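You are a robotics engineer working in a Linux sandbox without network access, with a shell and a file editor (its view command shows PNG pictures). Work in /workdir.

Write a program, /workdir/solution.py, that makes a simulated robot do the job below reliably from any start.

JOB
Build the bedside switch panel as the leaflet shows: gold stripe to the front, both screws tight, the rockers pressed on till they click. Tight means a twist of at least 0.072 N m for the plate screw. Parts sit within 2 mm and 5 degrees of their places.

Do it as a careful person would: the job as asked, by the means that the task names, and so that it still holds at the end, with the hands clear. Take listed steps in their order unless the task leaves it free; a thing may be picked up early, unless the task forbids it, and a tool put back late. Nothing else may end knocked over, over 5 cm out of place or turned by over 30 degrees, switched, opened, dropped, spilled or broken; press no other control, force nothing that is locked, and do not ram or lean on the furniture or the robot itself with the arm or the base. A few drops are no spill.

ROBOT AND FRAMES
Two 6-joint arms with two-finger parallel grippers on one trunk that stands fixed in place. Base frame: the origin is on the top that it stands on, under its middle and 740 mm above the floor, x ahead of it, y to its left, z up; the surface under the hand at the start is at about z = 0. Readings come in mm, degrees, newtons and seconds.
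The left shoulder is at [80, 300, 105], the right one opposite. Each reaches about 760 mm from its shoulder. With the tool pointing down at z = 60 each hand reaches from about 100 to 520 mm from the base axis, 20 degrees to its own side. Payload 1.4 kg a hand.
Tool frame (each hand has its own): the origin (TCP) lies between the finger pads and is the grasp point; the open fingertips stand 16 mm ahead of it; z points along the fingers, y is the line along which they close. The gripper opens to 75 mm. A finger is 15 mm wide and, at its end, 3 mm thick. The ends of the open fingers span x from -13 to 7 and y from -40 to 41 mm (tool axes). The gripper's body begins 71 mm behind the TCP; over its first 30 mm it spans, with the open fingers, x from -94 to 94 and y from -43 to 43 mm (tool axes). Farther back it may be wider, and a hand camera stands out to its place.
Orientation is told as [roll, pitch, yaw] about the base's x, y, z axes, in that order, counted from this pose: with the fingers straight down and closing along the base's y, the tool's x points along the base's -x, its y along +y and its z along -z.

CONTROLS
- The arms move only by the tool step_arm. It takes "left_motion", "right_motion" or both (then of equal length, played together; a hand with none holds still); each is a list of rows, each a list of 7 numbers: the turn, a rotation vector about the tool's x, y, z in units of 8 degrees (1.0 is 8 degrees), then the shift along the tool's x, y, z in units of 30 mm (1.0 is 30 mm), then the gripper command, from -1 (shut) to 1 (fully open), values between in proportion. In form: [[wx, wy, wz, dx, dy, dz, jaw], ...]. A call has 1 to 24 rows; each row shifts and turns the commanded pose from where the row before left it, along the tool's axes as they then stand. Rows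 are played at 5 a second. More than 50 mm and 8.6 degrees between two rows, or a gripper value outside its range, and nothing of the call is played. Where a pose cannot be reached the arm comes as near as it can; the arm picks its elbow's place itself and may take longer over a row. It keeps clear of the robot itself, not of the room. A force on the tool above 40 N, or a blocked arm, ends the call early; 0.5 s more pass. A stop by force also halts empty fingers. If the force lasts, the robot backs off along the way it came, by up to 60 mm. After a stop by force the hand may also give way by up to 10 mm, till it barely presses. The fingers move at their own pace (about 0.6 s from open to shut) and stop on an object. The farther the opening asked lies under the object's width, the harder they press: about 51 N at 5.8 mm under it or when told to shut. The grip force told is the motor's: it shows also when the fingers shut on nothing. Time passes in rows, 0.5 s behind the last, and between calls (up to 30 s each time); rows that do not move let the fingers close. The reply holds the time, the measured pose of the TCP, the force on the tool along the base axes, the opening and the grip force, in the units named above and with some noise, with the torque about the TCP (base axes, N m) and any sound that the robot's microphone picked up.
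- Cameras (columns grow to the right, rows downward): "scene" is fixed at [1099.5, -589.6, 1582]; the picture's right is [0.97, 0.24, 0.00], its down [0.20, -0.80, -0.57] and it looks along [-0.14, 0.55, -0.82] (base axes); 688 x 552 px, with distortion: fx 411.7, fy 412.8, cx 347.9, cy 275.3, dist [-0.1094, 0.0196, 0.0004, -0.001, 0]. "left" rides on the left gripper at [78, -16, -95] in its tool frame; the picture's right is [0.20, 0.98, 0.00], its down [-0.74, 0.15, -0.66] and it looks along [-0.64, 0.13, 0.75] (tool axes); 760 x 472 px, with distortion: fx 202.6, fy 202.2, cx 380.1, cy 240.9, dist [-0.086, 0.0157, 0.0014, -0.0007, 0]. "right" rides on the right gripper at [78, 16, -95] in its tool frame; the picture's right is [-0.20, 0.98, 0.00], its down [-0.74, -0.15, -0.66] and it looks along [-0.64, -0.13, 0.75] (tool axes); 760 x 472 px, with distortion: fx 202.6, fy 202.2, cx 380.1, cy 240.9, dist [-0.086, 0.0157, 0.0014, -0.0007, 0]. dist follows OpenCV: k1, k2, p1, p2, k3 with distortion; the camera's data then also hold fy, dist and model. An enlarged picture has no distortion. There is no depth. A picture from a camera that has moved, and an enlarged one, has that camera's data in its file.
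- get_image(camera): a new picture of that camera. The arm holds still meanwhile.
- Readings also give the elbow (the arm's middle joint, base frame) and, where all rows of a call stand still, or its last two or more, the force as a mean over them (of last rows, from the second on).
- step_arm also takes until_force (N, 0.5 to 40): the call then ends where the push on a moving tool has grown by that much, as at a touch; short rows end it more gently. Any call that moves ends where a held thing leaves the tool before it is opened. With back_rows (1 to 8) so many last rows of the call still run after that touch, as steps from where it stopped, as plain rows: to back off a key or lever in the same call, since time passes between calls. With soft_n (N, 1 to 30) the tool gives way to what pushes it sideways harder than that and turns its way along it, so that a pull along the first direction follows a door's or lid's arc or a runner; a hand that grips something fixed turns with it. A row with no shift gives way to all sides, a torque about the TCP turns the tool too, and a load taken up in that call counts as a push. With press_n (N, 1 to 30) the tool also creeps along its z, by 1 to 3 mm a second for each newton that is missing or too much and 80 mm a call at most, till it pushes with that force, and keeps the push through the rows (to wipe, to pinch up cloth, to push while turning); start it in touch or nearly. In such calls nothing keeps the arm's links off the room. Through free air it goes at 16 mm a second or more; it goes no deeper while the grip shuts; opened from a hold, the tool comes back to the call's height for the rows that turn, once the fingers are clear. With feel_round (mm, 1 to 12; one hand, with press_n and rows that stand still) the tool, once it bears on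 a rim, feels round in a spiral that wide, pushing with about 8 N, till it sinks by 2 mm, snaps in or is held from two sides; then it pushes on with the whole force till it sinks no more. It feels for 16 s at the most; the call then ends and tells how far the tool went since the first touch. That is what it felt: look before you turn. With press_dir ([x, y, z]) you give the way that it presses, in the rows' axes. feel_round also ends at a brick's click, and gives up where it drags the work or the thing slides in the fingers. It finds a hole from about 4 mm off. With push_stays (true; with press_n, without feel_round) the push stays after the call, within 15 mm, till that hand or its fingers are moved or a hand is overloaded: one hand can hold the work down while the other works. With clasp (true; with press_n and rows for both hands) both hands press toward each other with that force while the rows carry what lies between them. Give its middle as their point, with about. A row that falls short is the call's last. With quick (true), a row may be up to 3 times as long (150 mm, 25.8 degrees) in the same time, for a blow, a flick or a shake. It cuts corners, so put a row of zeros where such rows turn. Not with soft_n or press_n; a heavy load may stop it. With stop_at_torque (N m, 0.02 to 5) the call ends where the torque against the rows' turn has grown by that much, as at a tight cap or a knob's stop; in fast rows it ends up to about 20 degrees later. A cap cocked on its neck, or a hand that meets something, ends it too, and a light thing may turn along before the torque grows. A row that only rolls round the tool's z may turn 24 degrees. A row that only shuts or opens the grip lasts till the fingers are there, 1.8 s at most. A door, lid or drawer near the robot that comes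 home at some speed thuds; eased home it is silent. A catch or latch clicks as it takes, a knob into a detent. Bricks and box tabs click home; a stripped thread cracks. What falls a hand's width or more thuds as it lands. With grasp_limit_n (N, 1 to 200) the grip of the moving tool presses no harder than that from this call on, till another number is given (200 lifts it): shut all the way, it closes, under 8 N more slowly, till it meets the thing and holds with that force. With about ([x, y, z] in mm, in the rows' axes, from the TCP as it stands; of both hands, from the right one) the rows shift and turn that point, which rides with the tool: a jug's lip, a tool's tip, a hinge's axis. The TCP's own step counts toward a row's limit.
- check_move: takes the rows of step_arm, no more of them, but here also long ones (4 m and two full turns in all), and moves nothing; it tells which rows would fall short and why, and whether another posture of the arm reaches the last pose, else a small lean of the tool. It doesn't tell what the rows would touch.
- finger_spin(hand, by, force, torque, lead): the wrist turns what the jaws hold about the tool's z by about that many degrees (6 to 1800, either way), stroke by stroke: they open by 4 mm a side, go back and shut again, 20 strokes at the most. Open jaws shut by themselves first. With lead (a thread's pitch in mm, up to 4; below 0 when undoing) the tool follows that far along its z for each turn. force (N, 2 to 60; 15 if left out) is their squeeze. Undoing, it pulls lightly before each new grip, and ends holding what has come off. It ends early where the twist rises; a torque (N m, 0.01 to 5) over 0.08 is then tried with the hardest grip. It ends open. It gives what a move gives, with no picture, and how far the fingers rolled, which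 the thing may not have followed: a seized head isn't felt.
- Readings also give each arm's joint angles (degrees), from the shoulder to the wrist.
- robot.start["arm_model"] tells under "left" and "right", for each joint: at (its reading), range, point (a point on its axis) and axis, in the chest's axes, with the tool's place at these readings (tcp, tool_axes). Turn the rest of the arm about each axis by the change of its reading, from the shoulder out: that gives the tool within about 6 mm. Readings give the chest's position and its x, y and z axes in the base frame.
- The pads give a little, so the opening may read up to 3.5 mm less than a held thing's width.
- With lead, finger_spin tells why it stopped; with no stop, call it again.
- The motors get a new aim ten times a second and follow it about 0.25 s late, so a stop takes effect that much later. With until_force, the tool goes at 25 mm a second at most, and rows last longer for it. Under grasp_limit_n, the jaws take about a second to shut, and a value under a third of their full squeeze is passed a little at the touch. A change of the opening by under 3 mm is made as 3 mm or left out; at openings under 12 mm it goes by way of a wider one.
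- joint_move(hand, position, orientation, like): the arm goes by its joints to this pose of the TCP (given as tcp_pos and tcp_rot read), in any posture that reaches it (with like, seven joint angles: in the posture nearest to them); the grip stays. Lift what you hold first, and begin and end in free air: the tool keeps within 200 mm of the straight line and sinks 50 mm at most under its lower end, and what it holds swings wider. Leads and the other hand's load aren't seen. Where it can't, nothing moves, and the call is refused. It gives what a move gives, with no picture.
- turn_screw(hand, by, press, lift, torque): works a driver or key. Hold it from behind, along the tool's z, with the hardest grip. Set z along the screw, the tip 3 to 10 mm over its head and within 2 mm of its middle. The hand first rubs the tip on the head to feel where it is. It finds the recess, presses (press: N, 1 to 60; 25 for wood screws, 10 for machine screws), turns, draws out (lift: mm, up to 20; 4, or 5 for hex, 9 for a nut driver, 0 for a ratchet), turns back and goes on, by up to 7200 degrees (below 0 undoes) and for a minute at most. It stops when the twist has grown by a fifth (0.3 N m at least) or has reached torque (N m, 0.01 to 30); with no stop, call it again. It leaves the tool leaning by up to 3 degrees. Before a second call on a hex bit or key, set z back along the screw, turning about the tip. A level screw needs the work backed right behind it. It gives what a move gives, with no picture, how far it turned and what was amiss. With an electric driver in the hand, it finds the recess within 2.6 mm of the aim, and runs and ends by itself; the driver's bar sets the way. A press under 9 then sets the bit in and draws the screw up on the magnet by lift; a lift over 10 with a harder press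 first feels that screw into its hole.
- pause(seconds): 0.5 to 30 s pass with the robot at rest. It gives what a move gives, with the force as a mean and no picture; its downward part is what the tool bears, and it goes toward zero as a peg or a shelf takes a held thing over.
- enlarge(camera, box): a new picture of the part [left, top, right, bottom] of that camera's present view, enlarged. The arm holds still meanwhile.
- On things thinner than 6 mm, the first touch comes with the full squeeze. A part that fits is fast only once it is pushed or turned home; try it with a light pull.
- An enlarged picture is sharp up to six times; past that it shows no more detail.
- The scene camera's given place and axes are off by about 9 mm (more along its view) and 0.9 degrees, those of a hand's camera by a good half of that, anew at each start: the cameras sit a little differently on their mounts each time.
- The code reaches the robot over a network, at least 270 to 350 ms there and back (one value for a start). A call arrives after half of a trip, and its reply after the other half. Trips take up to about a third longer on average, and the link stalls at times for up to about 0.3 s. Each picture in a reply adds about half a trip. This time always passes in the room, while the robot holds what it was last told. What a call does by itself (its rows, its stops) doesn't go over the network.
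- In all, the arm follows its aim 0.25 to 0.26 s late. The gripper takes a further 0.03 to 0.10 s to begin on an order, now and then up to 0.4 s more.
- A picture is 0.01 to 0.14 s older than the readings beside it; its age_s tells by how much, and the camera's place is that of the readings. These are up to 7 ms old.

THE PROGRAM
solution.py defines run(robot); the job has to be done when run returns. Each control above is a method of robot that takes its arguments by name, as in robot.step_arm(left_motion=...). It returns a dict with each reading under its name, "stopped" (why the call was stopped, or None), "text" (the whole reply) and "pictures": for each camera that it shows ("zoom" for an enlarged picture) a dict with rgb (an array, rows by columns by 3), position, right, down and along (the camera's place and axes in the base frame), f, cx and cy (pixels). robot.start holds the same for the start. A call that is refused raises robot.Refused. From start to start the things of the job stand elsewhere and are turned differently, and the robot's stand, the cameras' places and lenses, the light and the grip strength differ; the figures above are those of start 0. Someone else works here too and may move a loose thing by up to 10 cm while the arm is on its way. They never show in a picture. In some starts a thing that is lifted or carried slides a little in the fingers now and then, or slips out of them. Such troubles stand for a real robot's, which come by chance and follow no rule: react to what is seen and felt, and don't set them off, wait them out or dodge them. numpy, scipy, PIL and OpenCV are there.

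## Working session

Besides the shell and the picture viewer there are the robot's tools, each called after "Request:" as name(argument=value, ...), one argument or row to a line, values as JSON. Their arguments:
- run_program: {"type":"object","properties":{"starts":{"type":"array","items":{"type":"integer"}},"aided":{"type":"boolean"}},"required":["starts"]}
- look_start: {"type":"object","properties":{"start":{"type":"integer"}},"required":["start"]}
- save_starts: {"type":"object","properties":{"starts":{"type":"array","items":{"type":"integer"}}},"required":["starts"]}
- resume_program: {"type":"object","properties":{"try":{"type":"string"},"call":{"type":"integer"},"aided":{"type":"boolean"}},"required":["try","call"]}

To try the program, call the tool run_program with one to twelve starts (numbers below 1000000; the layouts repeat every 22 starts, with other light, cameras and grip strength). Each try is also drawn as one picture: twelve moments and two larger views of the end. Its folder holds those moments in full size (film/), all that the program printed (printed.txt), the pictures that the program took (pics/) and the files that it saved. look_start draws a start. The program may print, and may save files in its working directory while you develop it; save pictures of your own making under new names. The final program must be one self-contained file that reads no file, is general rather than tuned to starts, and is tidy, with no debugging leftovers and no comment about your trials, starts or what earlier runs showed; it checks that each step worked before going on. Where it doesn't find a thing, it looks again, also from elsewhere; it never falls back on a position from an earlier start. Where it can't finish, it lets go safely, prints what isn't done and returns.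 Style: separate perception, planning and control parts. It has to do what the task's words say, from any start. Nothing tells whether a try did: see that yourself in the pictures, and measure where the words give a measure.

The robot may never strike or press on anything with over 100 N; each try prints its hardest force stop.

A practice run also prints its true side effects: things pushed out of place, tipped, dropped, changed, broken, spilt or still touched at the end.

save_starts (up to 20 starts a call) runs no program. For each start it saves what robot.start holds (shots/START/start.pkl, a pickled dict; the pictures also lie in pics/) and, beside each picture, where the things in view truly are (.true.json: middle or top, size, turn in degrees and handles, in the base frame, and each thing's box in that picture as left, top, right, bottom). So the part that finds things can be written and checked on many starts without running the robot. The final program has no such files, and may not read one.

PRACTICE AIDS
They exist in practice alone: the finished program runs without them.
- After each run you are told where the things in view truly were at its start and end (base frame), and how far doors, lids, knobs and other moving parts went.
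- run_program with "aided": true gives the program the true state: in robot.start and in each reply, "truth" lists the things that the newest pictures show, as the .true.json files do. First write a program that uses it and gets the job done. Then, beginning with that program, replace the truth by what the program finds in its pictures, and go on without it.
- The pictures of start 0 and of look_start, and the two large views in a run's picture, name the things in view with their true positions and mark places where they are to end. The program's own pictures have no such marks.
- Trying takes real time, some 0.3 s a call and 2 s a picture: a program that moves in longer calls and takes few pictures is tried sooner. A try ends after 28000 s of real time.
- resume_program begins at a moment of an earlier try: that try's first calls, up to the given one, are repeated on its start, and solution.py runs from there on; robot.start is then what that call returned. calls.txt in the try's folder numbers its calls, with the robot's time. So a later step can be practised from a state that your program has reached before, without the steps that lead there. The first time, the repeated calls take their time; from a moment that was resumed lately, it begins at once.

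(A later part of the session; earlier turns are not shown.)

```bash
cd /workdir && cat src/job.py src/things.py src/plan.py
```

```text
# ======================================================================================
# The job
# ======================================================================================

# Stations for the box: its yaw, and its gap (with the play allowed) to two of the yard's fences.
BESIDE_RIGHT = 0, {1: (7, 6), 2: (14, 10)}
BESIDE_LEFT = 0, {0: (12, 9), 2: (20, 14)}
CROSSWISE = 90, {2: (26, 12), 1: (30, 15)}

# The leaflet's steps: the kind of part, which of its seats, the arm and the station.
STEPS = [(TERMINAL, 0, "right", BESIDE_RIGHT), (GRID, 0, "right", BESIDE_RIGHT),
         *((SWITCH, slot, "left", BESIDE_LEFT) for slot in range(5)),
         (JACK, 0, "left", BESIDE_LEFT), (SOCKET, 0, "left", BESIDE_LEFT), (COVER, 0, "right", CROSSWISE),
         (SCREW, 1, "left", CROSSWISE), (SCREW, 0, "left", BESIDE_LEFT),
         *((ROCKER, slot, "left", BESIDE_LEFT) for slot in range(4, -1, -1))]


class Job(Finisher):
    """Takes the steps in their order, and looks at the table afresh where one fails."""

    ATTEMPTS = 6

    def __init__(self, robot):
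        super().__init__(robot)
        self.todo, self.station = list(STEPS), None

    def attempt(self, kind, seat, arm, station, again):
        for side in self.arms:
            if side.leant or side is arm and (again or not self.complete(arm, [kind])):
                self.look_round(side)
        if again or station is not self.station:
            self.see_box(arm if again else self.active, 10, 4)
        self.move_box(station, 2.2 if station is self.station and not again else max(1 - 0.15 * again, 0.6))
        self.station = station
        if self.active is not arm:
            self.see_box(self.use(arm), 10, 4)
        if kind is SCREW:
            self.fit_screw(arm, seat)
        else:
            self.fit_part(arm, kind, seat)

    def take_step(self, kind, index, side, station):
        for again in range(self.ATTEMPTS):
            try:
                self.attempt(kind, kind.seats[index], getattr(self, side), station, again)
                print(f"{kind.name[:2]}{self.robot.n}", end=" ") #dev
                return
            except (Trouble, self.robot.Refused) as trouble:
                print(self.robot.n, end=" ") #dev
                print(f"{kind.name}: {trouble}")
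                self.empty_hand(self.active)
        raise Trouble(f"the {kind.name} could not be fitted")

    def work(self):
        self.get_bearings()
        while self.todo:
            self.take_step(*self.todo[0])
            self.todo.pop(0)

    def stand_back(self):
        if self.active is not None:
            self.empty_hand(self.active)
            self.park(self.active)


def run(robot):
    robot = Rec(robot) #dev
    job = Job(robot)
    for part in (job.work, job.stand_back):
        try:
            part()
        except (Trouble, robot.Refused) as trouble:
            print(f"Stopped: {trouble}.")
    left = [f"{kind.name} {index + 1}" if len(kind.seats) > 1 else kind.name for kind, index, _, _ in job.todo]
    print(f"Not done: {', '.join(left)}." if left else "The panel is built.")


class Grip:
    """A way to hold a thing. The fingers close along its y (turn 0 or 180) or along its x (90 or 270) and
    lean about that line; their lowest corner is at `floor`, and the pads' middle over `centre`."""

    PAD = np.array([(x, 0, z) for z in np.arange(15.7, -9, -0.5) for x in np.arange(6, 0.815 * z - 20.3, -0.5)])

    def __init__(self, turn, lean, centre, width, floor, top):
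        self.turn, self.lean, self.centre, self.width = turn, lean, np.array(centre, float), width
        R = rot("z", turn) @ rot("y", -lean) @ DOWN
        pad = self.PAD @ R.T
        rise = floor - pad[:, 2].min()
        touch = pad[pad[:, 2] + rise <= top].mean(0)
        self.pose = pose((centre[0] - touch[0], centre[1] - touch[1], rise), R)
        self.cost = abs(lean) + (lean / 10) ** 2 + abs(centre[0]) / 8

    def squared(self, held):
        """A thing's pose in the tool's frame once the closing pads have squared and centred it."""
        at = (*self.centre, self.pose[2, 3] - 12)
        R = from_rotvec(np.degrees(np.cross(held[:3, :3] @ self.pose[:3, 1], Y))) @ held[:3, :3]
        return pose(apply(held, at) * (1, 0, 1) - R @ at, R)


def grips(turns, centres, width, floor, top, leans=range(-25, 56, 5)):
    return [Grip(t, a, c, width, floor, top) for t in turns for c in centres for a in leans]


ACROSS_Y, ACROSS_X, MIDDLE = (0, 180), (90, 270), [(0, 0)]


class Kind:
    """A sort of part: its edges, the blocks that it fills, its places in the box and the ways to hold it.

    It meets its opening `entry` above its seat and may be let go `drop` above it. `plug` is half the size of the
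    foot that goes into the opening, or of the cavity that goes over a boss if the part is hollow."""

    def __init__(self, name, shape, blocks, seats, ways, entry=0.0, symmetric=False, drop=0.0, plug=None, hollow=False):
        self.name, self.shape, self.blocks, self.grips = name, shape, blocks, ways
        self.seats = [pose(p) for p in seats]
        self.turns = (0, 180) if symmetric else (0,)
        self.entry, self.drop, self.plug, self.hollow = entry, drop, plug, hollow
        self.low, self.high = np.min(blocks, (0, 2)), np.max(blocks, (0, 2))
        self.corners = np.array(list(itertools.product(*zip(self.low, self.high))))
        self.skin = np.array([p for xs, ys, zs in blocks for y in ys for p in spread((xs[0], y, zs[0]), (xs[1], y, zs[0]), 20)])

    def corners_out(self, *margins):
        return self.corners + np.sign(self.corners - self.corners.mean(0)) * margins

    def dipped(self, side):
        """The pose in which the plug's corner on this side hangs low, just clear of the corner that it is to meet."""
        if not side.any():
            return np.eye(4)
        corner = side * (*self.plug, 0)
        dips, aside = ((0.7, 0.7), 1.2) if self.hollow else ((0.9, 1.1), -0.7)
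        about_y, about_x = np.degrees(np.divide(dips, self.plug)) * side[:2]
        return pose(corner + aside * side, rot("y", about_y) @ rot("x", -about_x)) @ pose(-corner)


def both(half):
    return -half, half


def frame_blocks(outer, inner, zs):
    (x, y), (u, v) = outer, inner
    return [(both(x), (-y, -v), zs), (both(x), (v, y), zs), ((-x, -u), both(y), zs), ((u, x), both(y), zs)]


def module_kind(name, shape, half, slots, symmetric, extra=()):
    blocks = [(both(half), both(28), (0, FLANGE + 2)), (both(half), both(23.5), (0, MODULE_TOP)), *extra]
    ways = grips(ACROSS_Y, MIDDLE, 47, FLANGE + 5, MODULE_TOP) + grips(ACROSS_X, MIDDLE, 2 * half, FLANGE + 5, MODULE_TOP)
    return Kind(name, shape, blocks, [(x, 0, GRID_TOP - FLANGE) for x in slots], ways, FLANGE, symmetric, 9.0, (half - 1.15, 20.3))


TRAY, LEAFLET = tray_shape(), leaflet_shape()
BOX = Kind("box", box_shape(), frame_blocks(BOX_SIZE[:2] / 2, BOX_SIZE[:2] / 2 - WALL, (0, BOX_SIZE[2]))
           + [(both(134), both(52), (0, FLOOR)), ((-134, -104), both(30), (0, LEDGE)), ((104, 134), both(30), (0, LEDGE))], [],
           grips(ACROSS_Y, [(x, y) for x in range(-99, 100, 33) for y in both(50.6)], WALL, 24, 47, range(0, 41, 10)))
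TERMINAL = Kind("terminal block", terminal_shape(), [(both(26), both(10), (0, 20))], [(0, 0, FLOOR)],
                grips(ACROSS_Y, MIDDLE, 20, 11, 20) + grips(ACROSS_X, MIDDLE, 52, 11, 20), 4.6, symmetric=True, plug=(26, 10))
GRID = Kind("grid frame", grid_shape(), frame_blocks((128, 30), (98.75, 20.5), (0, 5)), [(0, 0, LEDGE)],
            grips(ACROSS_Y, [(x, 0) for x in (0, -40, 40)], 60, -2, 5)
            + grips(ACROSS_X, [(x, 0) for x in (0, -25, 25, -50, 50)], 2.5, -1.5, 5), 7.2)
SWITCH = module_kind("switch module", switch_shape(), 12.2, SLOTS[:5], True, [(both(5), both(8), (0, 30.4))])
JACK = module_kind("telephone jack module", jack_shape(), 12.2, SLOTS[5:6], False)
SOCKET = module_kind("socket module", socket_shape(), 24.7, SLOTS[6:], True)
COVER = Kind("cover plate", cover_shape(), frame_blocks(BOX_SIZE[:2] / 2, (100.75, 24.25), (0, 8)), [(0, 0, BOX_SIZE[2])],
             grips(ACROSS_Y, [(x, y) for x in (0, -40, 40) for y in both(38.4)], 28.3, 3.5, 8, range(-10, 21, 5)), 8.5, drop=7.0)
SCREW = Kind("screw", screw_shape(), [(both(3.5), both(3.5), (0, SCREW_LENGTH))], [(x, 0, COVER_TOP - SHANK) for x in both(SCREW_X)],
             grips((0,), MIDDLE, 2 * HEAD, SHANK, SCREW_LENGTH - 1, (0, 5, 10, 15, 20)), SHANK)
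BLOCK = Kind("screw block", block_shape(), [(both(36), both(11), (0, BLOCK_TOP))], [], [], symmetric=True)
DRIVER = Kind("screwdriver", driver_shape(), [(both(17), both(17), (0, 44)), (both(15), both(15), (0, 135))], [], [], symmetric=True)
ROCKER = Kind("switch rocker", rocker_shape(), [(both(11), both(22), (0, 11))], [(x, 0, GRID_TOP - FLANGE + MODULE_TOP) for x in SLOTS[:5]],
              grips(ACROSS_Y, MIDDLE, 44, 4, 11) + grips(ACROSS_X, MIDDLE, 22, 5, 11), 4.2, symmetric=True,
              plug=(5.3, 7.8), hollow=True)


BIN = (150, 340), (75, 375), (0, 80)  # the corner beside the left tray, in that tray's frame


class Thing:
    """A part: its pose in the base frame while it is loose, or its seat in the box's frame once it is in."""

    def __init__(self, kind, T):
        self.kind, self.pose, self.seat = kind, T, None
        self.front_known = len(kind.turns) > 1


class Scene:
    """What is known of the table."""

    GIVES = (-5, -2, 0, 3, 6, 10)

    def __init__(self):
        self.box, self.leaflet, self.trays, self.things = None, None, {}, []
        self.racked, self.give = list(BLOCK_HOLES), self.GIVES[0]

    def renew(self, kinds, found):
        """Replace the loose things of these kinds by those just found; a block keeps its ends apart."""
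        for old, new in itertools.product(self.loose(BLOCK), found):
            if new.kind is BLOCK:
                new.pose = flat_pose(*new.pose[:3, 3], yaw_of(old.pose) + wrap(yaw_of(new.pose) - yaw_of(old.pose), 180))
        missing = {BLOCK, DRIVER} - {thing.kind for thing in found}
        self.things = [t for t in self.things if t.seat is not None or t.kind not in kinds or t.kind in missing] + found

    def surroundings(self, without=None):
        """Everything but the box and what is in it; the leaflet counts as smaller by `give`."""
        board = both(210 - self.give), (0, 297 - self.give), (-6 - abs(self.give), -self.give)
        found = Obstacles().add(self.leaflet @ LEANING, *board)
        for T in self.trays.values():
            for block in frame_blocks(TRAY_HALF, TRAY_HALF - 3, (0, TRAY_RIM)) + [(*map(both, TRAY_HALF), (0, TRAY_FLOOR))]:
                found.add(T, *block)
        if "left" in self.trays:
            found.add(self.trays["left"], *BIN)
        for block, hole in itertools.product(self.loose(BLOCK), self.racked):
            if hole is not without:
                found.add(block.pose @ pose(hole), *SCREW.blocks[0])
        for thing in self.things:
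            if thing.seat is None and thing is not without:
                for block in thing.kind.blocks:
                    found.add(thing.pose, *block)
        return found

    def fitted(self, without):
        return [(BOX, np.eye(4))] + [(t.kind, t.seat) for t in self.things if t.seat is not None and t is not without]

    def assembly(self, without=None):
        """The box and what is in it, in the box's frame."""
        found = Obstacles()
        for kind, T in self.fitted(without):
            for block in kind.blocks:
                found.add(T, *block)
        return found

    def assembly_shape(self, without=None, only=None):
        """The shape of the box and what is in it, with the edges of all kinds or of `only` one."""
        shape = Shape()
        for kind, T in self.fitted(without):
            shape.add(kind.shape, T, float(only in (None, kind)))
        return shape

    def level_at(self, p):
        on_tray = any((np.abs(apply(inv(T), p)[:2]) < TRAY_HALF).all() for T in self.trays.values())
        return TRAY_FLOOR * on_tray

    def behind_leaflet(self, p):
        x, y, _ = apply(inv(self.leaflet), p)
        return abs(x) < 215 and y > -8

    def loose(self, kind):
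        return [thing for thing in self.things if thing.kind is kind and thing.seat is None]

    def holds(self, kind):
        return [thing for thing in self.things if thing.kind is kind and thing.seat is not None]

    def seated_at(self, seat):
        return next((thing for thing in self.things if thing.seat is seat), None)

    def obstacles(self, without=None):
        return self.surroundings(without).joined(self.assembly(without), self.box)


# ======================================================================================
# Planning: clearance, grasps and paths
# ======================================================================================


class Obstacles:
    """Blocks that the arm keeps clear of, and the table."""

    def __init__(self):
        self.backs, self.halves = np.zeros((0, 4, 4)), np.zeros((0, 3))

    def add(self, T, xs, ys, zs):
        span = np.array([xs, ys, zs], float)
        self.backs = np.concatenate([self.backs, [inv(T @ pose(span.mean(1)))]])
        self.halves = np.vstack([self.halves, np.ptp(span, axis=1) / 2])
        return self

    def joined(self, other, T):
        """These blocks and the other ones, which are given in a frame at pose T."""
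        union = Obstacles()
        union.backs, union.halves = np.concatenate([self.backs, other.backs @ inv(T)]), np.vstack([self.halves, other.halves])
        return union

    def distance(self, points):
        gap = points[:, 2].copy()
        if len(self.halves):
            local = points @ self.backs[:, :3, :3].transpose(0, 2, 1) + self.backs[:, None, :3, 3]
            out = np.abs(local) - self.halves[:, None]
            gaps = np.sqrt((np.maximum(out, 0) ** 2).sum(2)) + np.minimum(out.max(2), 0)
            gap = np.minimum(gap, gaps.min(0))
        return gap


class Body:
    """An arm as a set of spheres, each with the room it should keep round it."""

    def __init__(self, kinematics):
        self.kinematics = kinematics
        finger = []
        for (x0, y0, z0), (x1, y1, z1) in zip(FINGER, FINGER[1:]):
            for t in np.linspace(0, 1, int((z0 - z1) / 7) + 1, endpoint=False):
                x, y, z = x0 + t * (x1 - x0), y0 + t * (y1 - y0), z0 + t * (z1 - z0)
                finger += [(6, 0, z), (x, 0, z), *spread((6, y, z), (x, 3, z), 14)]
        self.finger = np.array(finger)
        rail = [(x, y, -84, 15) for x in np.linspace(-80, -8, 5) for y in np.linspace(-36, 36, 5)]
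        motor = [(-44, 0, z, 36) for z in (-115, -140, -166)]
        camera = [(78, -16 * kinematics.sign, -97, 20), (50, -10 * kinematics.sign, -112, 14), (20, 0, -120, 14)]
        self.hand = np.array(rail + motor + camera, float)

    def gripper(self, width):
        """Points of the hand in the tool's frame, and the room that each needs."""
        fingers = np.vstack([(self.finger + (0, width / 2, 0)) * (1, k, 1) for k in (-1, 1)])
        return np.vstack([self.hand[:, :3], fingers]), np.r_[self.hand[:, 3] + 4, np.minimum(0.05 * (15.7 - fingers[:, 2]), 3)]

    def spheres(self, q, width, load):
        pivots, _, tool = self.kinematics.frames(q)
        up = unit(np.cross(pivots[3] - pivots[2], np.cross(Z, pivots[3] - pivots[2])))
        links = np.vstack([np.linspace(pivots[1], pivots[2], 18), np.linspace(pivots[2] + 50 * up, pivots[3], 10),
                           np.linspace(pivots[3], pivots[4], 3)])
        points, radii = self.gripper(width)
        return np.vstack([links, apply(tool, np.vstack([points, load[:, :3]]))]), np.r_[np.full(len(links), 38.5), radii, load[:, 3]]

    def clearance(self, q, width, obstacles, load=np.zeros((0, 4)), seat=np.eye(4)):
        points, radii = self.spheres(q, width, load)
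        return (obstacles.distance(apply(seat, points)) - radii).min()


def row_cost(kinematics, path):
    """Running length of a joint path, in millimetres of the tool, with a degree counted as five."""
    poses = [kinematics.forward(q) for q in path]
    steps = [twist(inv(a) @ b) for a, b in zip(poses, poses[1:])]
    costs = [max(np.linalg.norm(v[:3]), 5 * np.linalg.norm(v[3:]), 2 * np.abs(b - a).max())
             for v, a, b in zip(steps, path, path[1:])]
    return np.r_[0, np.cumsum(costs)]


def between(a, b, step=2.0):
    """Joint angles along the straight way from a to b."""
    return np.linspace(a, b, int(np.abs((b - a) * (1, 1, 1, 0.6, 0.5, 0.3)).max() / step) + 2)


def find_way(start, goal, room):
    """Joint angles from start to goal, by way of other postures where needed; room(q) is the clearance at q."""
    spare = [min(room(start), 4.0) - 0.5, min(room(goal), 4.0) - 0.5]

    def free(a, b):
        way = between(a, b)
        for q in way[np.argsort(np.arange(len(way)) % 4, kind="stable")]:
            away = [np.abs(q - end).max() for end in (start, goal)]
            if room(q) < min(4.0, *(s + 0.3 * d for s, d in zip(spare, away))):
                return False
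        return True

    if free(start, goal):
        return between(start, goal)
    dice, raised = np.random.default_rng(0), np.array([0, -1.0, 0, 0, 0, 0])
    detours = [[(start + goal) / 2 + raised * a + (0, 0, b, 0, 0, 0)] for a in (6, 12, 20, 30) for b in (0, a / 2, a)]
    detours += [[start + raised * a + (0, 0, b, 0, 0, 0), goal + raised * a + (0, 0, b, 0, 0, 0)]
                for a in (5, 10, 18, 30, 45) for b in (0, a / 2, a)]
    for i in range(300):
        stops = [start + t * (goal - start) for t in sorted(dice.random(2))]
        detours.append([q + raised * 12 + dice.normal(size=6) * (6 + i / 15) for q in stops])
    for stops in detours:
        stops = [start] + [np.clip(q, Kinematics.LOW + (5, 5, 30, 5, 5, 5), Kinematics.HIGH - 5) for q in stops] + [goal]
        if all(room(q) > 4 for q in stops[1:-1]) and all(free(a, b) for a, b in zip(stops, stops[1:])):
            return np.vstack([between(a, b) for a, b in zip(stops, stops[1:])])
    return None
```

```bash
cd /workdir && cat src/plan2.py src/plan3.py
```

```text
def pointing(kinematics, p, lean, swing, roll):
    """Rotation of a tool near p that leans away from its arm, swings toward the middle and rolls."""
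    away = p - kinematics.base
    heading = np.degrees(np.arctan2(away[1], away[0]))
    return rot("z", heading) @ rot("y", -lean) @ rot("x", -kinematics.sign * swing) @ rot("z", roll) @ DOWN


def viewpoints(calibration, frame, q, points, distances):
    """Tool poses from which the hand's camera sees the points, the best first; q is the present posture."""
    kinematics, lens, middle = calibration.kinematics, calibration.lens, points.mean(0)
    aim = rot("x", -33)
    found = []
    for distance, height, round_, roll in itertools.product(distances, (42, 56, 70, 84), range(0, 360, 30), range(0, 360, 30)):
        R = rot("z", round_) @ rot("y", 90 + height)
        camera = pose(middle - distance * R[:, 2], R @ rot("z", roll) @ aim)
        T = camera @ inv(lens)
        if T[2, 3] > 80 and T[2, 2] < -0.5 and kinematics.margin(T) > 6:
            frame.pose = camera
            seen = frame.open_view(points).mean()
            travel = np.abs((kinematics.inverse(T)[0] - q) * (1, 1, 1, 0.7, 0.7, 0.6)).max()
            found.append((seen + height / 250 - distance / 800 - travel / 400, T))
    return [T for _, T in sorted(found, key=lambda item: -item[0])]


class Pushes:
    """Fingertip pushes square to the box's walls, and what each does to the box, in the box's frame."""

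    SPIN, DRAG = 120.0, 9.0
    LENGTHS = (6, 10, 15, 21, 28, 37, 48, 60, 75, 92, 112, 135)

    def __init__(self):
        x, y = BOX_SIZE[:2] / 2
        along = (-116, -85, -58, -35, -16, 0, 16, 35, 58, 85, 116)
        spots = [(s, k * y, 0, -k) for k in (-1, 1) for s in along]
        spots += [(k * x, s, -k, 0) for k in (-1, 1) for s in (-36, -18, 0, 18, 36)]
        rows = np.array([(*spot, length) for spot in spots for length in self.LENGTHS], float)
        self.point, self.normal, self.length = rows[:, 0:2], rows[:, 2:4], rows[:, 4]
        self.lever = self.point[:, 0] * self.normal[:, 1] - self.point[:, 1] * self.normal[:, 0]
        self.result, self.halfway = self.motion(1.0), self.motion(0.5)

    def motion(self, fraction):
        """The box's x, y and yaw after this fraction of each push."""
        slide = fraction * self.length / (1 + (self.lever / self.SPIN) ** 2)
        turn = slide * self.lever / self.SPIN ** 2
        chord = self.normal * (slide * np.sinc(turn / (2 * np.pi)))[:, None]
        return np.c_[carried(np.c_[0 * chord, np.degrees(turn / 2)], chord), np.degrees(turn)]


def carried(states, local):
    """Points (or x, y, yaw) given in the frames of box states, in the base frame; the two broadcast."""
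    c, s = np.cos(np.radians(states[..., 2])), np.sin(np.radians(states[..., 2]))
    columns = [states[..., 0] + c * local[..., 0] - s * local[..., 1], states[..., 1] + s * local[..., 0] + c * local[..., 1]]
    return np.stack(columns + [states[..., 2] + local[..., 2]] if local.shape[-1] == 3 else columns, -1)


def state_of(T):
    return np.r_[T[:2, 3], yaw_of(T)]


def placed(state):
    return flat_pose(state[0], state[1], 0, state[2])


def friction(state, later):
    """Force and moment (N mm) about its middle that slide the box on toward a later state, for each newton of drag."""
    motion = np.r_[later[:2] - state[:2], Pushes.SPIN * np.radians(wrap(later[2] - state[2]))]
    fx, fy, moment = unit(motion)
    return np.array([fx, fy, 0, 0, 0, moment * Pushes.SPIN])


class Station:
    """A place for the box: along a fence of the yard, at about this yaw, with gaps (and their play) to two fences."""

    def __init__(self, yard, yaw, wanted):
        self.yard, self.fences = yard, list(wanted)
        self.gap, self.play = np.array(list(wanted.values()), float).T
        normals = yard.fences()[self.fences, :2]
        self.state = np.array([0, 0, yaw + wrap(np.degrees(np.arctan2(normals[0, 1], normals[0, 0])) + 90 - yaw, 180)])
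        self.state[:2] = np.linalg.solve(normals, self.gap - yard.gaps(self.state)[self.fences])

    def miss(self, states):
        """How far box states lie from here; under one is near enough."""
        off = np.abs(self.yard.gaps(states)[..., self.fences] - self.gap) / self.play
        return np.maximum(off.max(-1), np.abs(wrap(states[..., 2] - self.state[2])) / 5)


class Yard:
    """The free table between the leaflet and the trays, where the box is pushed about."""

    ORIGIN, CELL, CELLS = np.array([290.0, -260.0]), 15.0, (28, 35)
    TILTS = sorted(itertools.product((0, 12, 24, 36, 46), (0, 15, 30)), key=lambda tilt: np.hypot(*tilt))
    TIP_HEIGHT = 32.0

    def __init__(self, scene, arms):
        self.scene, self.arms, self.pushes = scene, arms, Pushes()
        leaflet = Scene()
        leaflet.leaflet, leaflet.give = scene.leaflet, 0
        around = leaflet.surroundings()
        self.tilts = np.full((2, *self.CELLS, 2), np.nan)
        for (k, arm), cell in itertools.product(enumerate(arms), np.ndindex(self.CELLS)):
            p = np.r_[self.ORIGIN + np.array(cell) * self.CELL, self.TIP_HEIGHT + 15]
            if p[1] * arm.kinematics.sign > -90:
                for (lean, swing), roll in itertools.product(self.TILTS, (0, 80 * arm.kinematics.sign)):
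                    T = pose(p, pointing(arm.kinematics, p, lean, swing, roll))
                    if arm.reaches(T, around, 0, rise=25, spare=3):
                        self.tilts[(k, *cell)] = T[:2, 2]
                        break

    def fences(self):
        """Lines (inward normal and offset) along the left tray, the right tray, the leaflet and the table's far edge."""
        left, right = self.scene.trays["left"], self.scene.trays["right"]
        sides = [(-left[:3, 0], apply(left, (-TRAY_HALF[0], 0, 0))), (right[:3, 0], apply(right, (TRAY_HALF[0], 0, 0))),
                 (-self.scene.leaflet[:3, 1], self.scene.leaflet[:3, 3]), (-X, 690 * X)]
        return np.array([np.r_[n[:2], n @ p] for n, p in sides])

    def gaps(self, states):
        """Room between the box and each fence."""
        fences, yaw = self.fences(), np.radians(states[..., 2:])
        along = np.abs(np.cos(yaw) * fences[:, 0] + np.sin(yaw) * fences[:, 1])
        across = np.abs(np.cos(yaw) * fences[:, 1] - np.sin(yaw) * fences[:, 0])
        return states[..., :2] @ fences[:, :2].T - fences[:, 2] - along * BOX_SIZE[0] / 2 - across * BOX_SIZE[1] / 2

    def route(self, state, goal):
        """Box states from one to the other, about 12 mm apart, that keep off the fences."""
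        way = np.r_[goal[:2] - state[:2], wrap(goal[2] - state[2])]
        t = np.linspace(0, 1, int(np.linalg.norm(way * (1, 1, 2.2)) / 12) + 3)[:, None]
        states, normals = state + t * way, self.fences()[:, :2]
        wanted = np.minimum(16, np.minimum(self.gaps(state) + 60 * t, self.gaps(goal) + 60 * (1 - t)))
        for _ in range(30):
            states[1:-1] = (states[:-2] + 6 * states[1:-1] + states[2:]) / 8
            states[:, :2] += 0.7 * np.maximum(wanted - self.gaps(states), 0) @ normals
        return states

    def hold_for(self, route, opening):
        """The arm and the grip on a wall that take the box farthest along a route, and over how many of its states."""
        around, before, best = self.scene.surroundings(), self.scene.obstacles(), (-np.inf,)
        for arm, grip in itertools.product(self.arms, BOX.grips):
            if arm.reaches(placed(route[0]) @ grip.pose, before, opening, rise=30, spare=1):
                count = 1
                while count < len(route) and arm.reaches(placed(route[count]) @ grip.pose, around, opening, 30, spare=2):
                    count += 1
                merit = count + 3 * (count == len(route)) - grip.lean / 40 - abs(grip.centre[0]) / 100
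                if count > 1 and merit > best[0]:
                    best = merit, arm, grip, count
        return best[1:]

    def workable(self, states):
        """For each state and push: whether an arm can make it, and where the box ends."""
        pushes, states = self.pushes, states[:, None]
        result = carried(states, pushes.result)
        able = np.ones((2, *result.shape[:2]), bool)
        for state, back in ((states, 8), (result, 0)):
            cell = np.round((carried(state, pushes.point - back * pushes.normal) - self.ORIGIN) / self.CELL).astype(int)
            i, j = np.moveaxis(np.clip(cell, 0, np.array(self.CELLS) - 1), -1, 0)
            able &= dot(self.tilts[:, i, j], carried(state, pushes.normal) - state[..., :2]) > -0.03
        least = np.minimum(self.gaps(states) - 0.5, 2 + 0.06 * pushes.length[:, None])
        free = (self.gaps(result) > least).all(-1) & (self.gaps(carried(states, pushes.halfway)) > least).all(-1)
        return able.any(0) & free, result

    def plan(self, state, miss, barred=()):
        """The first push of the shortest series after which miss(states) is under one."""
        states, firsts, costs, seen = state[None], np.array([-1]), np.zeros(1), np.zeros(0, int)
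        for depth in range(14):
            found = []
            for part in np.array_split(np.arange(len(states)), len(states) // 200 + 1):
                able, result = self.workable(states[part])
                if not depth:
                    able[:, list(barred)] = False
                i, push = np.nonzero(able)
                cost = costs[part][i] + (self.pushes.length[push] / 150) ** 2
                found.append((result[i, push], np.where(depth, firsts[part][i], push), cost))
            states, firsts, costs = map(np.concatenate, zip(*found))
            if not len(states):
                break
            misses = miss(states)
            if misses.min() < 0.7:
                best = np.argmin(np.where(misses < 0.7, costs + misses, np.inf))
                return firsts[best]
            cells = np.round(np.c_[states[:, :2] / 8, states[:, 2] % 360 / 4]).astype(int) @ (1, 200, 40000)
            order = np.argsort(costs, kind="stable")
            keep = order[np.unique(cells[order], return_index=True)[1]]
            keep = keep[~np.isin(cells[keep], seen)]
            keep = keep[np.argsort(misses[keep])[:1200]]
            states, firsts, costs, seen = states[keep], firsts[keep], costs[keep], np.r_[seen, cells[keep]]
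        return None

    def strokes(self, push):
        """Ways for an arm to make a push, the best first: the arm, its tool's poses and the wall's normals on the way."""
        pushes, found = self.pushes, []
        states = carried(state_of(self.scene.box), np.array([pushes.motion(t)[push] for t in np.linspace(0, 1, 7)]))
        points = carried(states, pushes.point[push])
        normals = np.c_[carried(states, pushes.normal[push]) - states[:, :2], np.zeros(7)]
        for arm, (lean, swing), roll in itertools.product(self.arms, self.TILTS, range(-100, 101, 20)):
            R = pointing(arm.kinematics, np.r_[points[3], 0], lean, swing, roll)
            finger = SHUT_FINGERS @ R.T
            rise = self.TIP_HEIGHT - finger[:, 2].min()
            finger = finger[finger[:, 2] + rise < COVER_TOP]
            ahead = finger @ normals.T
            overhang = (ahead.max(0) - ahead[finger[:, 2] < finger[:, 2].min() + 8].max(0)).max()
            way = [pose(np.r_[p - finger[a > a.max() - 0.7].mean(0)[:2], rise], R) for p, a in zip(points, ahead.T)]
            if overhang < 0.8 and min(arm.kinematics.margin(T) for T in way[::6]) > 4:
                toward = min((normals @ R[:, 2]).min(), 0.25)
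                found.append((np.hypot(lean, swing) - 100 * toward + abs(roll) / 10, arm, way, normals))
        return [item[1:] for item in sorted(found, key=lambda item: item[0])]

    def stroke_for(self, push, last):
        """The best way to make a push, after which the box will be at `last`, for which the arm has room."""
        before, around, assembly = self.scene.obstacles(), self.scene.surroundings(), self.scene.assembly()
        for arm, way, normals in self.strokes(push):
            start, later = shifted(way[0], -8 * normals[0]), around.joined(assembly, shifted(last, 5 * normals[-1]))
            if arm.reaches(start, before, 0, rise=30, spare=1) and arm.reaches(way[-1], later, 0, rise=30):
                return arm, way, normals
        return None


SHUT_FINGERS = np.array([p for (x0, y0, z0), (x1, y1, z1) in zip(FINGER, FINGER[1:]) for k in (-1, 1)
                         for a, b in (((6, k * (y0 - 1.5), z0), (6, k * (y1 - 1.5), z1)), ((x0, k, z0), (x1, k, z1)))
                         for p in spread(a, b, 1.0)])


class Placing:
    """A grip that takes a thing to its seat, stopping `short` above it where the fingers have no room.
    Where that grip can't be had as the thing lies, it is taken with a `first` one and set down at `staging`."""

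    def __init__(self, thing, grip, seat, short, cost):
        self.thing, self.grip, self.seat, self.short, self.cost = thing, grip, seat, short, cost
        self.first, self.staging = None, None


class Handling:
    """Chooses how an arm is to take a thing up and bring it to a seat."""

    def __init__(self, scene, arm, thing):
        self.scene, self.arm, self.thing = scene, arm, thing
        self.obstacles, self.inside = scene.obstacles(thing), scene.assembly(thing)

    def opening(self, grip, T):
        """An opening with which the fingers can go down round the thing lying at T, or None."""
        for play in (12, 7):
            width = min(max(grip.width + play, 12), 75)
            if self.arm.reaches(T @ grip.pose, self.obstacles, width, rise=22, spare=0.2, load=NO_LOAD):
                return width
        return None

    def short(self, tool, width):
        """How far above this pose in the box's frame the fingers have to stop."""
        points, radii = self.arm.body.gripper(width + 4)
        points = apply(tool, points)
        return next((h for h in np.arange(0, 20, 0.5) if (self.inside.distance(points + h * Z) - radii).min() > 0.3), 20.0)

    def placings(self, seat, failed):
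        """The ways to hold the thing at its seat, the best first; those like the failed grips count as worse."""
        kind, around, found = self.thing.kind, self.scene.surroundings(self.thing), []
        for turn, grip in itertools.product(kind.turns, [grip for grip in kind.grips if grip.lean <= 40]):
            turned = seat @ pose(R=rot("z", turn))
            if self.arm.reaches(self.scene.box @ turned @ grip.pose, around, grip.width + 4, rise=kind.entry + 10, load=NO_LOAD):
                short = self.short(turned @ grip.pose, grip.width)
                alike = sum(other.width == grip.width and abs(other.lean - grip.lean) < 8 for other in failed)
                found.append(Placing(self.thing, grip, turned, short, grip.cost + 2.0 * short + 12 * alike))
        return sorted((placing for placing in found if placing.short <= kind.drop), key=lambda placing: placing.cost)

    def choose(self, seat, failed):
        """The best way to bring the thing to a seat, or None."""
        kind, margin, placings = self.thing.kind, self.arm.kinematics.margin, self.placings(seat, failed)
        firsts = sorted((grip for grip in kind.grips if self.opening(grip, self.thing.pose)), key=lambda grip: grip.cost)
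        direct = next((placing for placing in placings if placing.grip in firsts), None)
        if kind in (GRID, COVER):
            return direct
        spots = [flat_pose(x, self.arm.kinematics.sign * y, 0, yaw) for x, y in STAGING for yaw in range(0, 360, 15)]
        spots = [S for S in spots if self.obstacles.distance(apply(S, kind.corners * (1.3, 1.3, 0) + 8 * Z)).min() > 7.9]
        for placing in placings:
            if direct and direct.cost < placing.cost + 25:
                break
            able = [S for S in spots if margin(S @ placing.grip.pose) > 12 and self.opening(placing.grip, S)]
            for grip, S in itertools.product(firsts[:6], able):
                if margin(S @ grip.pose) > 12 and self.opening(grip, S):
                    placing.first, placing.staging, placing.cost = grip, S, placing.cost + 25
                    return placing
        return direct


def best_placing(scene, arm, kind, seat, failed):
    """The best way to bring one of the loose things of a kind to a seat, or None; sets how near the leaflet may be."""
    for thing in sorted(scene.loose(kind), key=lambda thing: abs(thing.pose[1, 3])):
        best = np.inf, None, 0
        for scene.give in Scene.GIVES:
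            risk = 4.0 * (scene.give - Scene.GIVES[0]) + 4.0 * max(scene.give, 0)
            placing = risk < best[0] and Handling(scene, arm, thing).choose(seat, failed)
            if placing and placing.cost + risk < best[0]:
                best = placing.cost + risk, placing, scene.give
        _, placing, scene.give = best
        if placing:
            return placing
    return None


class Spinning:
    """The grip with which an arm turns a screw at this seat, and the yaws between which its strokes go."""

    OPEN, LONGEST = 18.0, 170

    def __init__(self, arm, seat, obstacles):
        self.grip, self.first, self.sweep, self.merit = None, 0, 0, -20
        yaws = np.arange(-250, 181, 10)
        for grip in SCREW.grips:
            poses = [flat_pose(*seat[:3, 3], yaw) @ grip.pose for yaw in yaws]
            able = [arm.reaches(shifted(T, Z), obstacles, self.OPEN, spare=0.5, load=NO_LOAD) and
                    arm.reaches(shifted(T, 5 * Z), obstacles, self.OPEN, spare=2.5, load=NO_LOAD) for T in poses]
            for i in np.flatnonzero(able):
                sweep = min(10 * (able[i::-1] + [False]).index(False) - 10, self.LONGEST)
                merit = min(sweep, 130) + sweep / 10 - 2.5 * grip.lean + arm.kinematics.margin(poses[i]) / 50
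                if merit > self.merit and sweep >= 40 and arm.reaches(poses[i], obstacles, 0, rise=34, spare=-1, load=NO_LOAD):
                    self.grip, self.first, self.sweep, self.merit = grip, yaws[i], sweep, merit

    def tool(self, screw, turned=0.0):
        """The tool's pose on a screw whose tip is at this point, so many degrees into a stroke."""
        return flat_pose(*screw, self.first - turned) @ self.grip.pose


def best_spinning(scene, arm, seat):
    """The best way to turn the screw at a seat, or None; sets how near the leaflet may be."""
    best, started = (-np.inf, None, 0), scene.seated_at(seat)
    for scene.give in Scene.GIVES[:5]:
        spin = Spinning(arm, scene.box @ seat, scene.obstacles(started))
        if spin.grip and spin.merit - 8 * scene.give > best[0]:
            best = spin.merit - 8 * scene.give, spin, scene.give
    _, spin, scene.give = best
    return spin


STAGING = ((285, 330), (285, 390), (230, 350), (290, 280))
NO_LOAD = np.zeros((0, 4))
```

```bash
cd /workdir && cat src/arm.py src/bench.py
```

```text
# ======================================================================================
# Control: one arm with its camera
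# ======================================================================================


class Trouble(Exception):
    """A step did not go as it should."""


class Shot:
    """Pictures taken from one posture of an arm."""

    def __init__(self, q, lag, pictures):
        self.q, self.lag, self.pictures, self.camera = q, lag, pictures, None


class Arm:
    """Moves in true poses: it allows for the calibration and leads each joint through its friction."""

    FRICTION = np.array([0.42, 1.5, 0.9, 0.9, 0.9, 0.9])
    STIFFNESS = np.radians([80.0, 80.0, 80.0, 10.0, 10.0, 10.0])
    LEAST_STEP = np.array([0.08, 0.08, 0.15, 0.05, 0.07, 0.12])

    def __init__(self, robot, side):
        self.robot, self.side = robot, side
        self.kinematics = Kinematics(side)
        self.body, self.snaps, self.leant = Body(self.kinematics), 0, False
        self.note(robot.start)
        self.frame = Picture(robot.start["pictures"][side])
        self.calibration = Calibration(self.kinematics, inv(self.kinematics.forward(self.q)) @ self.frame.told)
        self.survey = Survey(self.calibration)
        self.command, self.in_step, self.opening = self.q, False, self.width
        self.leads = np.array([-self.FRICTION, self.FRICTION])
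        self.taken, self.load, self.strain = None, NO_LOAD, np.zeros(6)

    def note(self, reply):
        def reading(name):
            return reply[f"{self.side}_{name}"]
        self.q = self.kinematics.inverse(reading_pose(reading("tcp_pos"), reading("tcp_rot")))[0]
        self.width, self.posture = reading("width"), list(reading("joint angles"))
        self.force = np.array(reading("wrist_force")) #dev
        self.stopped, text = reply.get("stopped"), reply.get("text", "")
        self.fell_short = "out of reach" in text
        self.snaps += any("snap" in line or "click" in line for line in text.splitlines() if line.startswith("heard"))
        self.leant |= "leant on" in text

    @property
    def lag(self):
        return self.command - self.q

    @property
    def tool(self):
        return self.calibration.tool(self.q, self.lag)

    def room(self, q, obstacles, width, load=None):
        """The arm's clearance at these joint readings."""
        true = q + self.calibration.error(q, np.zeros(6))
        return self.body.clearance(true, width, obstacles, self.load if load is None else load, self.calibration.seat)

    def reaches(self, T, obstacles, width, rise=0.0, spare=0.0, load=None):
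        """Whether the tool can stand at T, and `rise` above it, with some room to spare."""
        back, offsets = inv(self.calibration.seat), self.calibration.values[0]
        postures = []
        for dz in {0.0, rise}:
            q, left = self.kinematics.inverse(back @ shifted(T, (0, 0, dz)))
            low, high = Kinematics.LOW + np.maximum(offsets, 0), Kinematics.HIGH + np.minimum(offsets, 0)
            if min((q - low).min(), (high - q).min(), (left - 8.0) * 0.7) < 2.0 + spare:
                return False
            postures.append(q)
        load = self.load if load is None else load
        return all(self.body.clearance(q, width, obstacles, load, self.calibration.seat) > spare for q in postures)

    # ---- pictures

    def aim(self, shot):
        """Place a shot's pictures by the present calibration."""
        tool = self.calibration.tool(shot.q, shot.lag)
        shot.camera = tool @ self.calibration.lens
        for picture in shot.pictures:
            picture.pose, picture.hidden_by = shot.camera, [(hand_shape(max(self.width, 0)), tool)]
        return shot

    def look(self, *regions):
        """One picture for each region: an enlargement round its points, or the whole view for None."""
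        pictures = []
        self.frame.pose = self.tool @ self.calibration.lens
        for points in regions:
            if points is None:
                data = self.robot.get_image(camera=self.side)["pictures"][self.side]
            else:
                uv = self.frame.project(points)
                low = np.clip(uv.min(0) - 3, 0, self.frame.size - 40)
                high = np.clip(uv.max(0) + 3, low + 40, self.frame.size)
                data = self.robot.enlarge(camera=self.side, box=[int(v) for v in (*low, *high)])["pictures"]["zoom"]
            pictures.append(Picture(data))
        self.q = self.kinematics.inverse(pictures[-1].told @ inv(self.calibration.mount))[0]
        return self.aim(Shot(self.q, self.lag, pictures))

    # ---- commands

    def resume(self):
        """Make the commanded pose known again; the hand must be in free air."""
        if not self.in_step:
            self.command, self.in_step = np.clip(self.q, Kinematics.LOW + 2, Kinematics.HIGH - 2), True
            T = self.kinematics.forward(self.command)
            try:
                self.note(self.robot.joint_move(hand=self.side, position=T[:3, 3].tolist(),
                                                orientation=reading_angles(T).tolist(), like=self.posture))
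            except self.robot.Refused:
                self.command, self.in_step = self.q, False

    def send(self, commands, **options):
        """Play commanded joint angles, one row each or as many as their step needs. False if it was stopped."""
        rows, last = [], self.command
        for q in np.clip(commands, Kinematics.LOW + 1, Kinematics.HIGH - 1):
            a, b = self.kinematics.forward(last), self.kinematics.forward(q)
            v = twist(inv(a) @ b)
            count = int(max(np.linalg.norm(v[:3]) / 46, np.linalg.norm(v[3:]) / 8.2)) + 1
            for i in range(count):
                v = twist(inv(blend(a, b, i / count)) @ blend(a, b, (i + 1) / count))
                rows.append([*(v[3:] / 8).tolist(), *(v[:3] / 30).tolist(), float(np.clip(self.opening / 37.5 - 1, -1, 1))])
            last = q
        for part in np.array_split(np.array(rows), -(-len(rows) // 24)):
            self.note(self.robot.step_arm(**{f"{self.side}_motion": part.tolist()}, **options))
            if self.stopped or self.fell_short:
                self.command, self.strain, self.in_step = self.q, np.zeros(6), False
                return False
        self.command = last
        return True

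    def drive(self, path, speed, strains=None, **options):
        """Follow joint angles at about `speed` mm a row, slowing toward the end; `strains` lead them against a load."""
        loaded = strains is not None
        strains = np.broadcast_to(strains if loaded else 0.0, np.shape(path))
        path, strains = np.vstack([self.q, path]), np.vstack([strains[:1], strains])
        length = row_cost(self.kinematics, path)
        marks, step = [length[-1]], min(speed, 2.0)
        while marks[-1] > step:
            marks.append(marks[-1] - step)
            step = min(speed, 2.2 * step, max(marks[-1] / 1.6, 6.0))
        lead = np.clip(self.lag - self.strain, *self.leads)
        at, commands, run, before = self.q.copy(), [], np.zeros(6), self.strain
        for i, mark in enumerate(marks[::-1]):
            q = np.array([np.interp(mark, length, column) for column in path.T])
            step = (q - at) * (np.abs(q - at) > self.LEAST_STEP)
            lead = np.where(step == 0, lead, self.leads[(step > 0) * 1, range(6)])
            run = np.where(step * run < 0, step, run + step)
            at = np.where(np.abs(run) > self.LEAST_STEP, q, at)
            self.strain = np.array([np.interp(mark, length, column) for column in strains.T])
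            fading = max(0.0, 1 - (i + 1) / min(3, len(marks)))
            commands.append(at + lead + self.strain + fading * (before - self.strain))
        done = self.send(commands + commands[-1:], **options)
        for j in np.flatnonzero((done and not loaded) & (np.abs(run) > 1.5) & (np.abs(self.lag - lead) < 0.6)):
            self.leads[int(run[j] > 0), j] += 0.25 * (self.lag[j] - lead[j])
        return done

    def travel(self, T, obstacles, speed=36.0):
        """Go to a pose through free air."""
        for attempt in range(3):
            self.resume()
            way = find_way(self.q, self.calibration.joints(T), lambda q: self.room(q, obstacles, max(self.width, self.opening)))
            if way is None:
                raise Trouble(f"the {self.side} arm has no free way")
            if self.drive(way, speed):
                return
            if self.stopped:
                break
        raise Trouble(f"the {self.side} arm {self.stopped or 'falls short'}")

    def over(self, T, height):
        """The pose over T, by this height or as near to it as the arm reaches."""
        kinematics = self.kinematics
        while height > 10 and kinematics.margin(kinematics.forward(self.calibration.joints(shifted(T, height * Z)))) < 2.2:
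            height -= 2
        return shifted(T, height * Z)

    def glide(self, T, speed=8.0, push=None, **options):
        """Go straight to a pose; `push` is a force to give on the way and the point of the tool that gives it."""
        here = self.calibration.tool(self.q)
        count = int(np.linalg.norm(T[:3, 3] - here[:3, 3]) / 8) + 2
        way = np.array([self.calibration.joints(blend(here, T, t)) for t in np.linspace(0, 1, count)])
        return self.drive(way[1:], speed, push and [self.bias(*push, q) for q in way[1:]], **options)

    def land(self, T, start, point, within):
        """Go from `start` to a pose in free air, and over again till a point of the tool is this close (sideways, in height)."""
        aim = T
        for attempt in range(4):
            self.glide(start, 12)
            self.resume()
            self.glide(aim, 6)
            miss = self.miss(T, point)[:3]
            self.robot.note('land', miss=miss) #dev
            if np.hypot(*miss[:2]) < within[0] + 0.3 * attempt and abs(miss[2]) < within[1] + 0.3 * attempt:
                break
            aim = shifted(aim, 0.7 * miss)

    def miss(self, T, point):
        """Shift of a point of the tool, and turn, that are still to go."""
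        here = self.tool
        return np.r_[apply(T, point) - apply(here, point), rotvec(T[:3, :3] @ here[:3, :3].T)]

    def jacobian(self, point, q=None):
        q = self.q if q is None else q
        pivots, axes, tool = self.kinematics.frames(q + self.calibration.error(q, self.lag))
        return turning(pivots, axes, apply(tool, point))

    def bias(self, load, point, q=None):
        """How far the command must lead the joints for a point of the tool to give this force (and moment, N mm)."""
        J = self.jacobian(point, q)
        return (J[:3] * 180 / np.pi).T @ load[:3] / 1000 / self.STIFFNESS + J[3:len(load)].T @ load[3:] / 1000 / self.STIFFNESS

    def give(self, direction):
        """Millimetres that the fingertips give way along a direction for each newton."""
        return direction @ self.jacobian(TIP)[:3] @ self.bias(direction, TIP)

    def bear(self, forces, point):
        """Give these forces, one a row, with a point of the tool that is in touch or nearly."""
        strains = [self.bias(np.array(force, float), point) for force in forces]
        leads = [np.where(s > 0, self.leads[1], -self.leads[0]) * np.tanh(s / 0.7) for s in strains]
        self.strain = strains[-1]
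        return self.send([self.q + s + lead for s, lead in zip(strains, leads)])

    def fingers(self, opening, **options):
        self.opening = opening
        return self.send([self.command] * 2, **options)

    def take(self, thing):
        """Note that the fingers have just shut on a thing, and where."""
        self.taken = thing, self.tool, self.width

    @property
    def holding(self):
        return self.taken is not None and self.width > min(self.taken[2] - 1.5, 3)

    def carry(self, kind, held):
        self.load = np.c_[apply(held, kind.skin), np.full(len(kind.skin), 2.0)]

    def release(self, opening, rise=30):
        """Open the fingers and lift them clear."""
        self.fingers(min(opening, 75))
        self.taken, self.load = None, NO_LOAD
        self.glide(self.over(self.tool, rise), 12)


# ======================================================================================
# Control: looking at the box and moving it
# ======================================================================================


class Bench:
    """Both arms and the table."""

    REST = np.array([-4.0, 8.0, 78.0, 72.0, 90.0, 0.0])
    YARD = ((340, 640), (-200, 200))

    def __init__(self, robot):
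        self.robot, self.scene, self.yard = robot, Scene(), None
        self.arms = self.left, self.right = Arm(robot, "left"), Arm(robot, "right")
        self.active, self.friction, self.leaflets = None, Pushes.DRAG, {}

    def use(self, arm):
        """Clear the table for this arm."""
        if self.active not in (None, arm):
            self.park(self.active)
        self.active, self.scene.leaflet = arm, self.leaflets[arm.side]
        return arm

    def park(self, arm):
        arm.travel(arm.calibration.tool(self.REST), self.scene.obstacles())

    def warily(self, plan, gives=Scene.GIVES):
        """What `plan` finds with the most room kept to the leaflet, or None."""
        for self.scene.give in gives:
            found = plan()
            if found:
                return found
        return None

    def face(self, arm, points, distances, skip=0):
        """Take the hand to where its camera sees these points well."""
        obstacles = self.scene.obstacles()
        for T in viewpoints(arm.calibration, arm.frame, arm.q, points, distances):
            if arm.reaches(T, obstacles, max(arm.width, arm.opening), spare=6):
                skip -= 1
                if skip < 0:
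                    return arm.travel(T, obstacles)
        raise Trouble("there is no place to look from")

    def see_box(self, arm, shift, turn, guesses=()):
        """Find the box again: within `shift` mm and `turn` degrees of where it should be or of other guesses, else anywhere."""
        scene, shape = self.scene, self.scene.assembly_shape()
        offsets = lattice(x=(shift, 3), y=(shift, 3), z=(3, 3), yaw=(turn, 1.5))

        def candidates(pictures):
            yield from (scene.box, *guesses)
            for T in scan(shape, pictures, self.YARD, 0, 5, 4):
                yield flat_pose(*T[:3, 3], yaw_of(scene.box) + wrap(yaw_of(T) - yaw_of(scene.box), 180))

        for attempt in range(4):
            rim = apply(scene.box, [(x, y * (1 + attempt), 40) for x in np.linspace(-140, 140, 7) for y in both(56)])
            self.face(self.use(arm), rim, (190, 240, 300), skip=8 * attempt)
            shot = arm.look(None)
            for guess in candidates(shot.pictures):
                fit = locate(shape, guess, shot.pictures, offsets, 2.5, [shift, shift, 3, 0.7, 0.7, turn])
                self.robot.note('box', guess=scene.box, fit=fit.pose, support=fit.support, amount=fit.amount) #dev
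                if fit.support > 0.6 - 0.02 * attempt and fit.amount > 40:
                    key = object()
                    arm.survey.add(key, 0.0, shot, fit)
                    arm.survey.adjust()
                    scene.box = level_pose(arm.survey.places[key], 0)
                    return
        raise Trouble("the box is not to be seen")

    def push(self, push):
        """Make one push with shut fingers and see what came of it; False if no arm can make it."""
        scene, pushes = self.scene, self.yard.pushes
        length, first = pushes.length[push], scene.box
        last = placed(carried(state_of(first), pushes.result[push]))
        stroke = self.warily(lambda: self.yard.stroke_for(push, last), Scene.GIVES[:3])
        if not stroke:
            return False
        arm, way, normals = stroke
        start = shifted(way[0], -8 * normals[0])
        self.use(arm).opening = 0
        arm.travel(shifted(start, 30 * Z), scene.obstacles())
        arm.glide(start, 14)
        share = 1 / np.hypot(1, pushes.lever[push] / pushes.SPIN)
        force, done = 0.8 * self.friction * share, 0
        for stop in ((3, 6) if length > 50 else (6,)) + (6, 6):
            path = [arm.calibration.joints(T) for T in way[min(done, stop):stop + 1]]
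            if not arm.drive(path, 10, [arm.bias(force * normals[stop], TIP, q) for q in path]):
                break
            short, done = arm.miss(way[stop], TIP)[:3] @ normals[stop], stop + 1
            force = np.clip(force + 0.9 * short / arm.give(normals[stop]), 0, 20)
            if stop == 6 and short < 2.5:
                self.friction += 0.4 * (force / share - self.friction)
                break
        away = shifted(pose(arm.tool[:3, 3], way[-1][:3, :3]), -8 * normals[-1])
        arm.glide(away, 12)
        arm.glide(shifted(away, 30 * Z), 20)
        self.robot.note('push', before=first, after=last, side=arm.side, length=length, give=scene.give) #dev
        scene.box = last
        self.see_box(arm, 10 + 0.12 * length, 4 + 0.05 * length, [blend(first, last, t) for t in (0.66, 0.33, 0)])
        return True

    def drag(self, station):
        """Pinch a wall of the open box and draw it toward a station, as far as one grip allows; False if no arm can."""
        scene, opening = self.scene, WALL + 12
        route = self.yard.route(state_of(scene.box), station.state)
        hold = self.warily(lambda: self.yard.hold_for(route, opening), Scene.GIVES[1:4])
        if not hold:
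            return False
        arm, grip, count = hold
        self.use(arm).opening = opening
        arm.travel(arm.over(scene.box @ grip.pose, 35), scene.obstacles())
        arm.glide(scene.box @ grip.pose, 12)
        arm.fingers(0, grasp_limit_n=200)
        held = inv(arm.tool) @ scene.box
        first = scene.box #dev
        stops = [*range(5, count - 3, 8), count - 1] if abs(arm.width - WALL) < 2.5 else []
        for begin, end in zip([0] + stops + stops[-1:] * 2, stops + stops[-1:] * 2):
            state = state_of(arm.tool @ held)
            if begin == end and np.linalg.norm(wrap(route[end] - state) * (1, 1, 2)) < 5:
                break
            states = np.vstack([state, route[min(begin + 1, end):end + 1]])
            path = [arm.calibration.joints(placed(s) @ inv(held)) for s in states[1:]]
            loads = [friction(a, b) for a, b in zip(states, states[1:])]
            if not arm.drive(path, 10, [arm.bias(self.friction * load, held[:3, 3], q) for load, q in zip(loads, path)]):
                break
            short = wrap(route[end] - state_of(arm.tool @ held))
            gives = arm.jacobian(held[:3, 3]) @ arm.bias(loads[-1], held[:3, 3])
            work = loads[-1][[0, 1, 5]] * (1, 1, np.pi / 180)
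            self.friction = np.clip(self.friction + 0.6 * (work @ short) / (work @ gives[[0, 1, 5]]), 3, 20)
        scene.box = placed(state_of(arm.tool @ held))
        self.robot.note('drag', before=first, after=scene.box, goal=route[count - 1], side=arm.side, width=arm.width, count=(count, len(route)), give=scene.give) #dev
        arm.glide(arm.tool)
        arm.release(opening, 35)
        self.see_box(arm, 18, 9)
        return True

    def move_box(self, place, slack):
        """Bring the box to a station, unless it lies within `slack` times that station's play."""
        barred, pushes = [], self.yard.pushes
        for moves in range(40):
            state, station = state_of(self.scene.box), Station(self.yard, *place)
            if station.miss(state) < (min(slack, 1) + moves / 50 if moves else slack):
                return
            if self.scene.holds(COVER) or not self.drag(station):
                push = self.yard.plan(state, station.miss, barred)
                if push is None:
                    break
                alike = (pushes.point == pushes.point[push]).all(1) & (pushes.length >= pushes.length[push])
                barred = [] if self.push(push) else barred + list(np.flatnonzero(alike))
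        if station.miss(state) > 2:
            raise Trouble("the box can't be brought to where it is needed")
```

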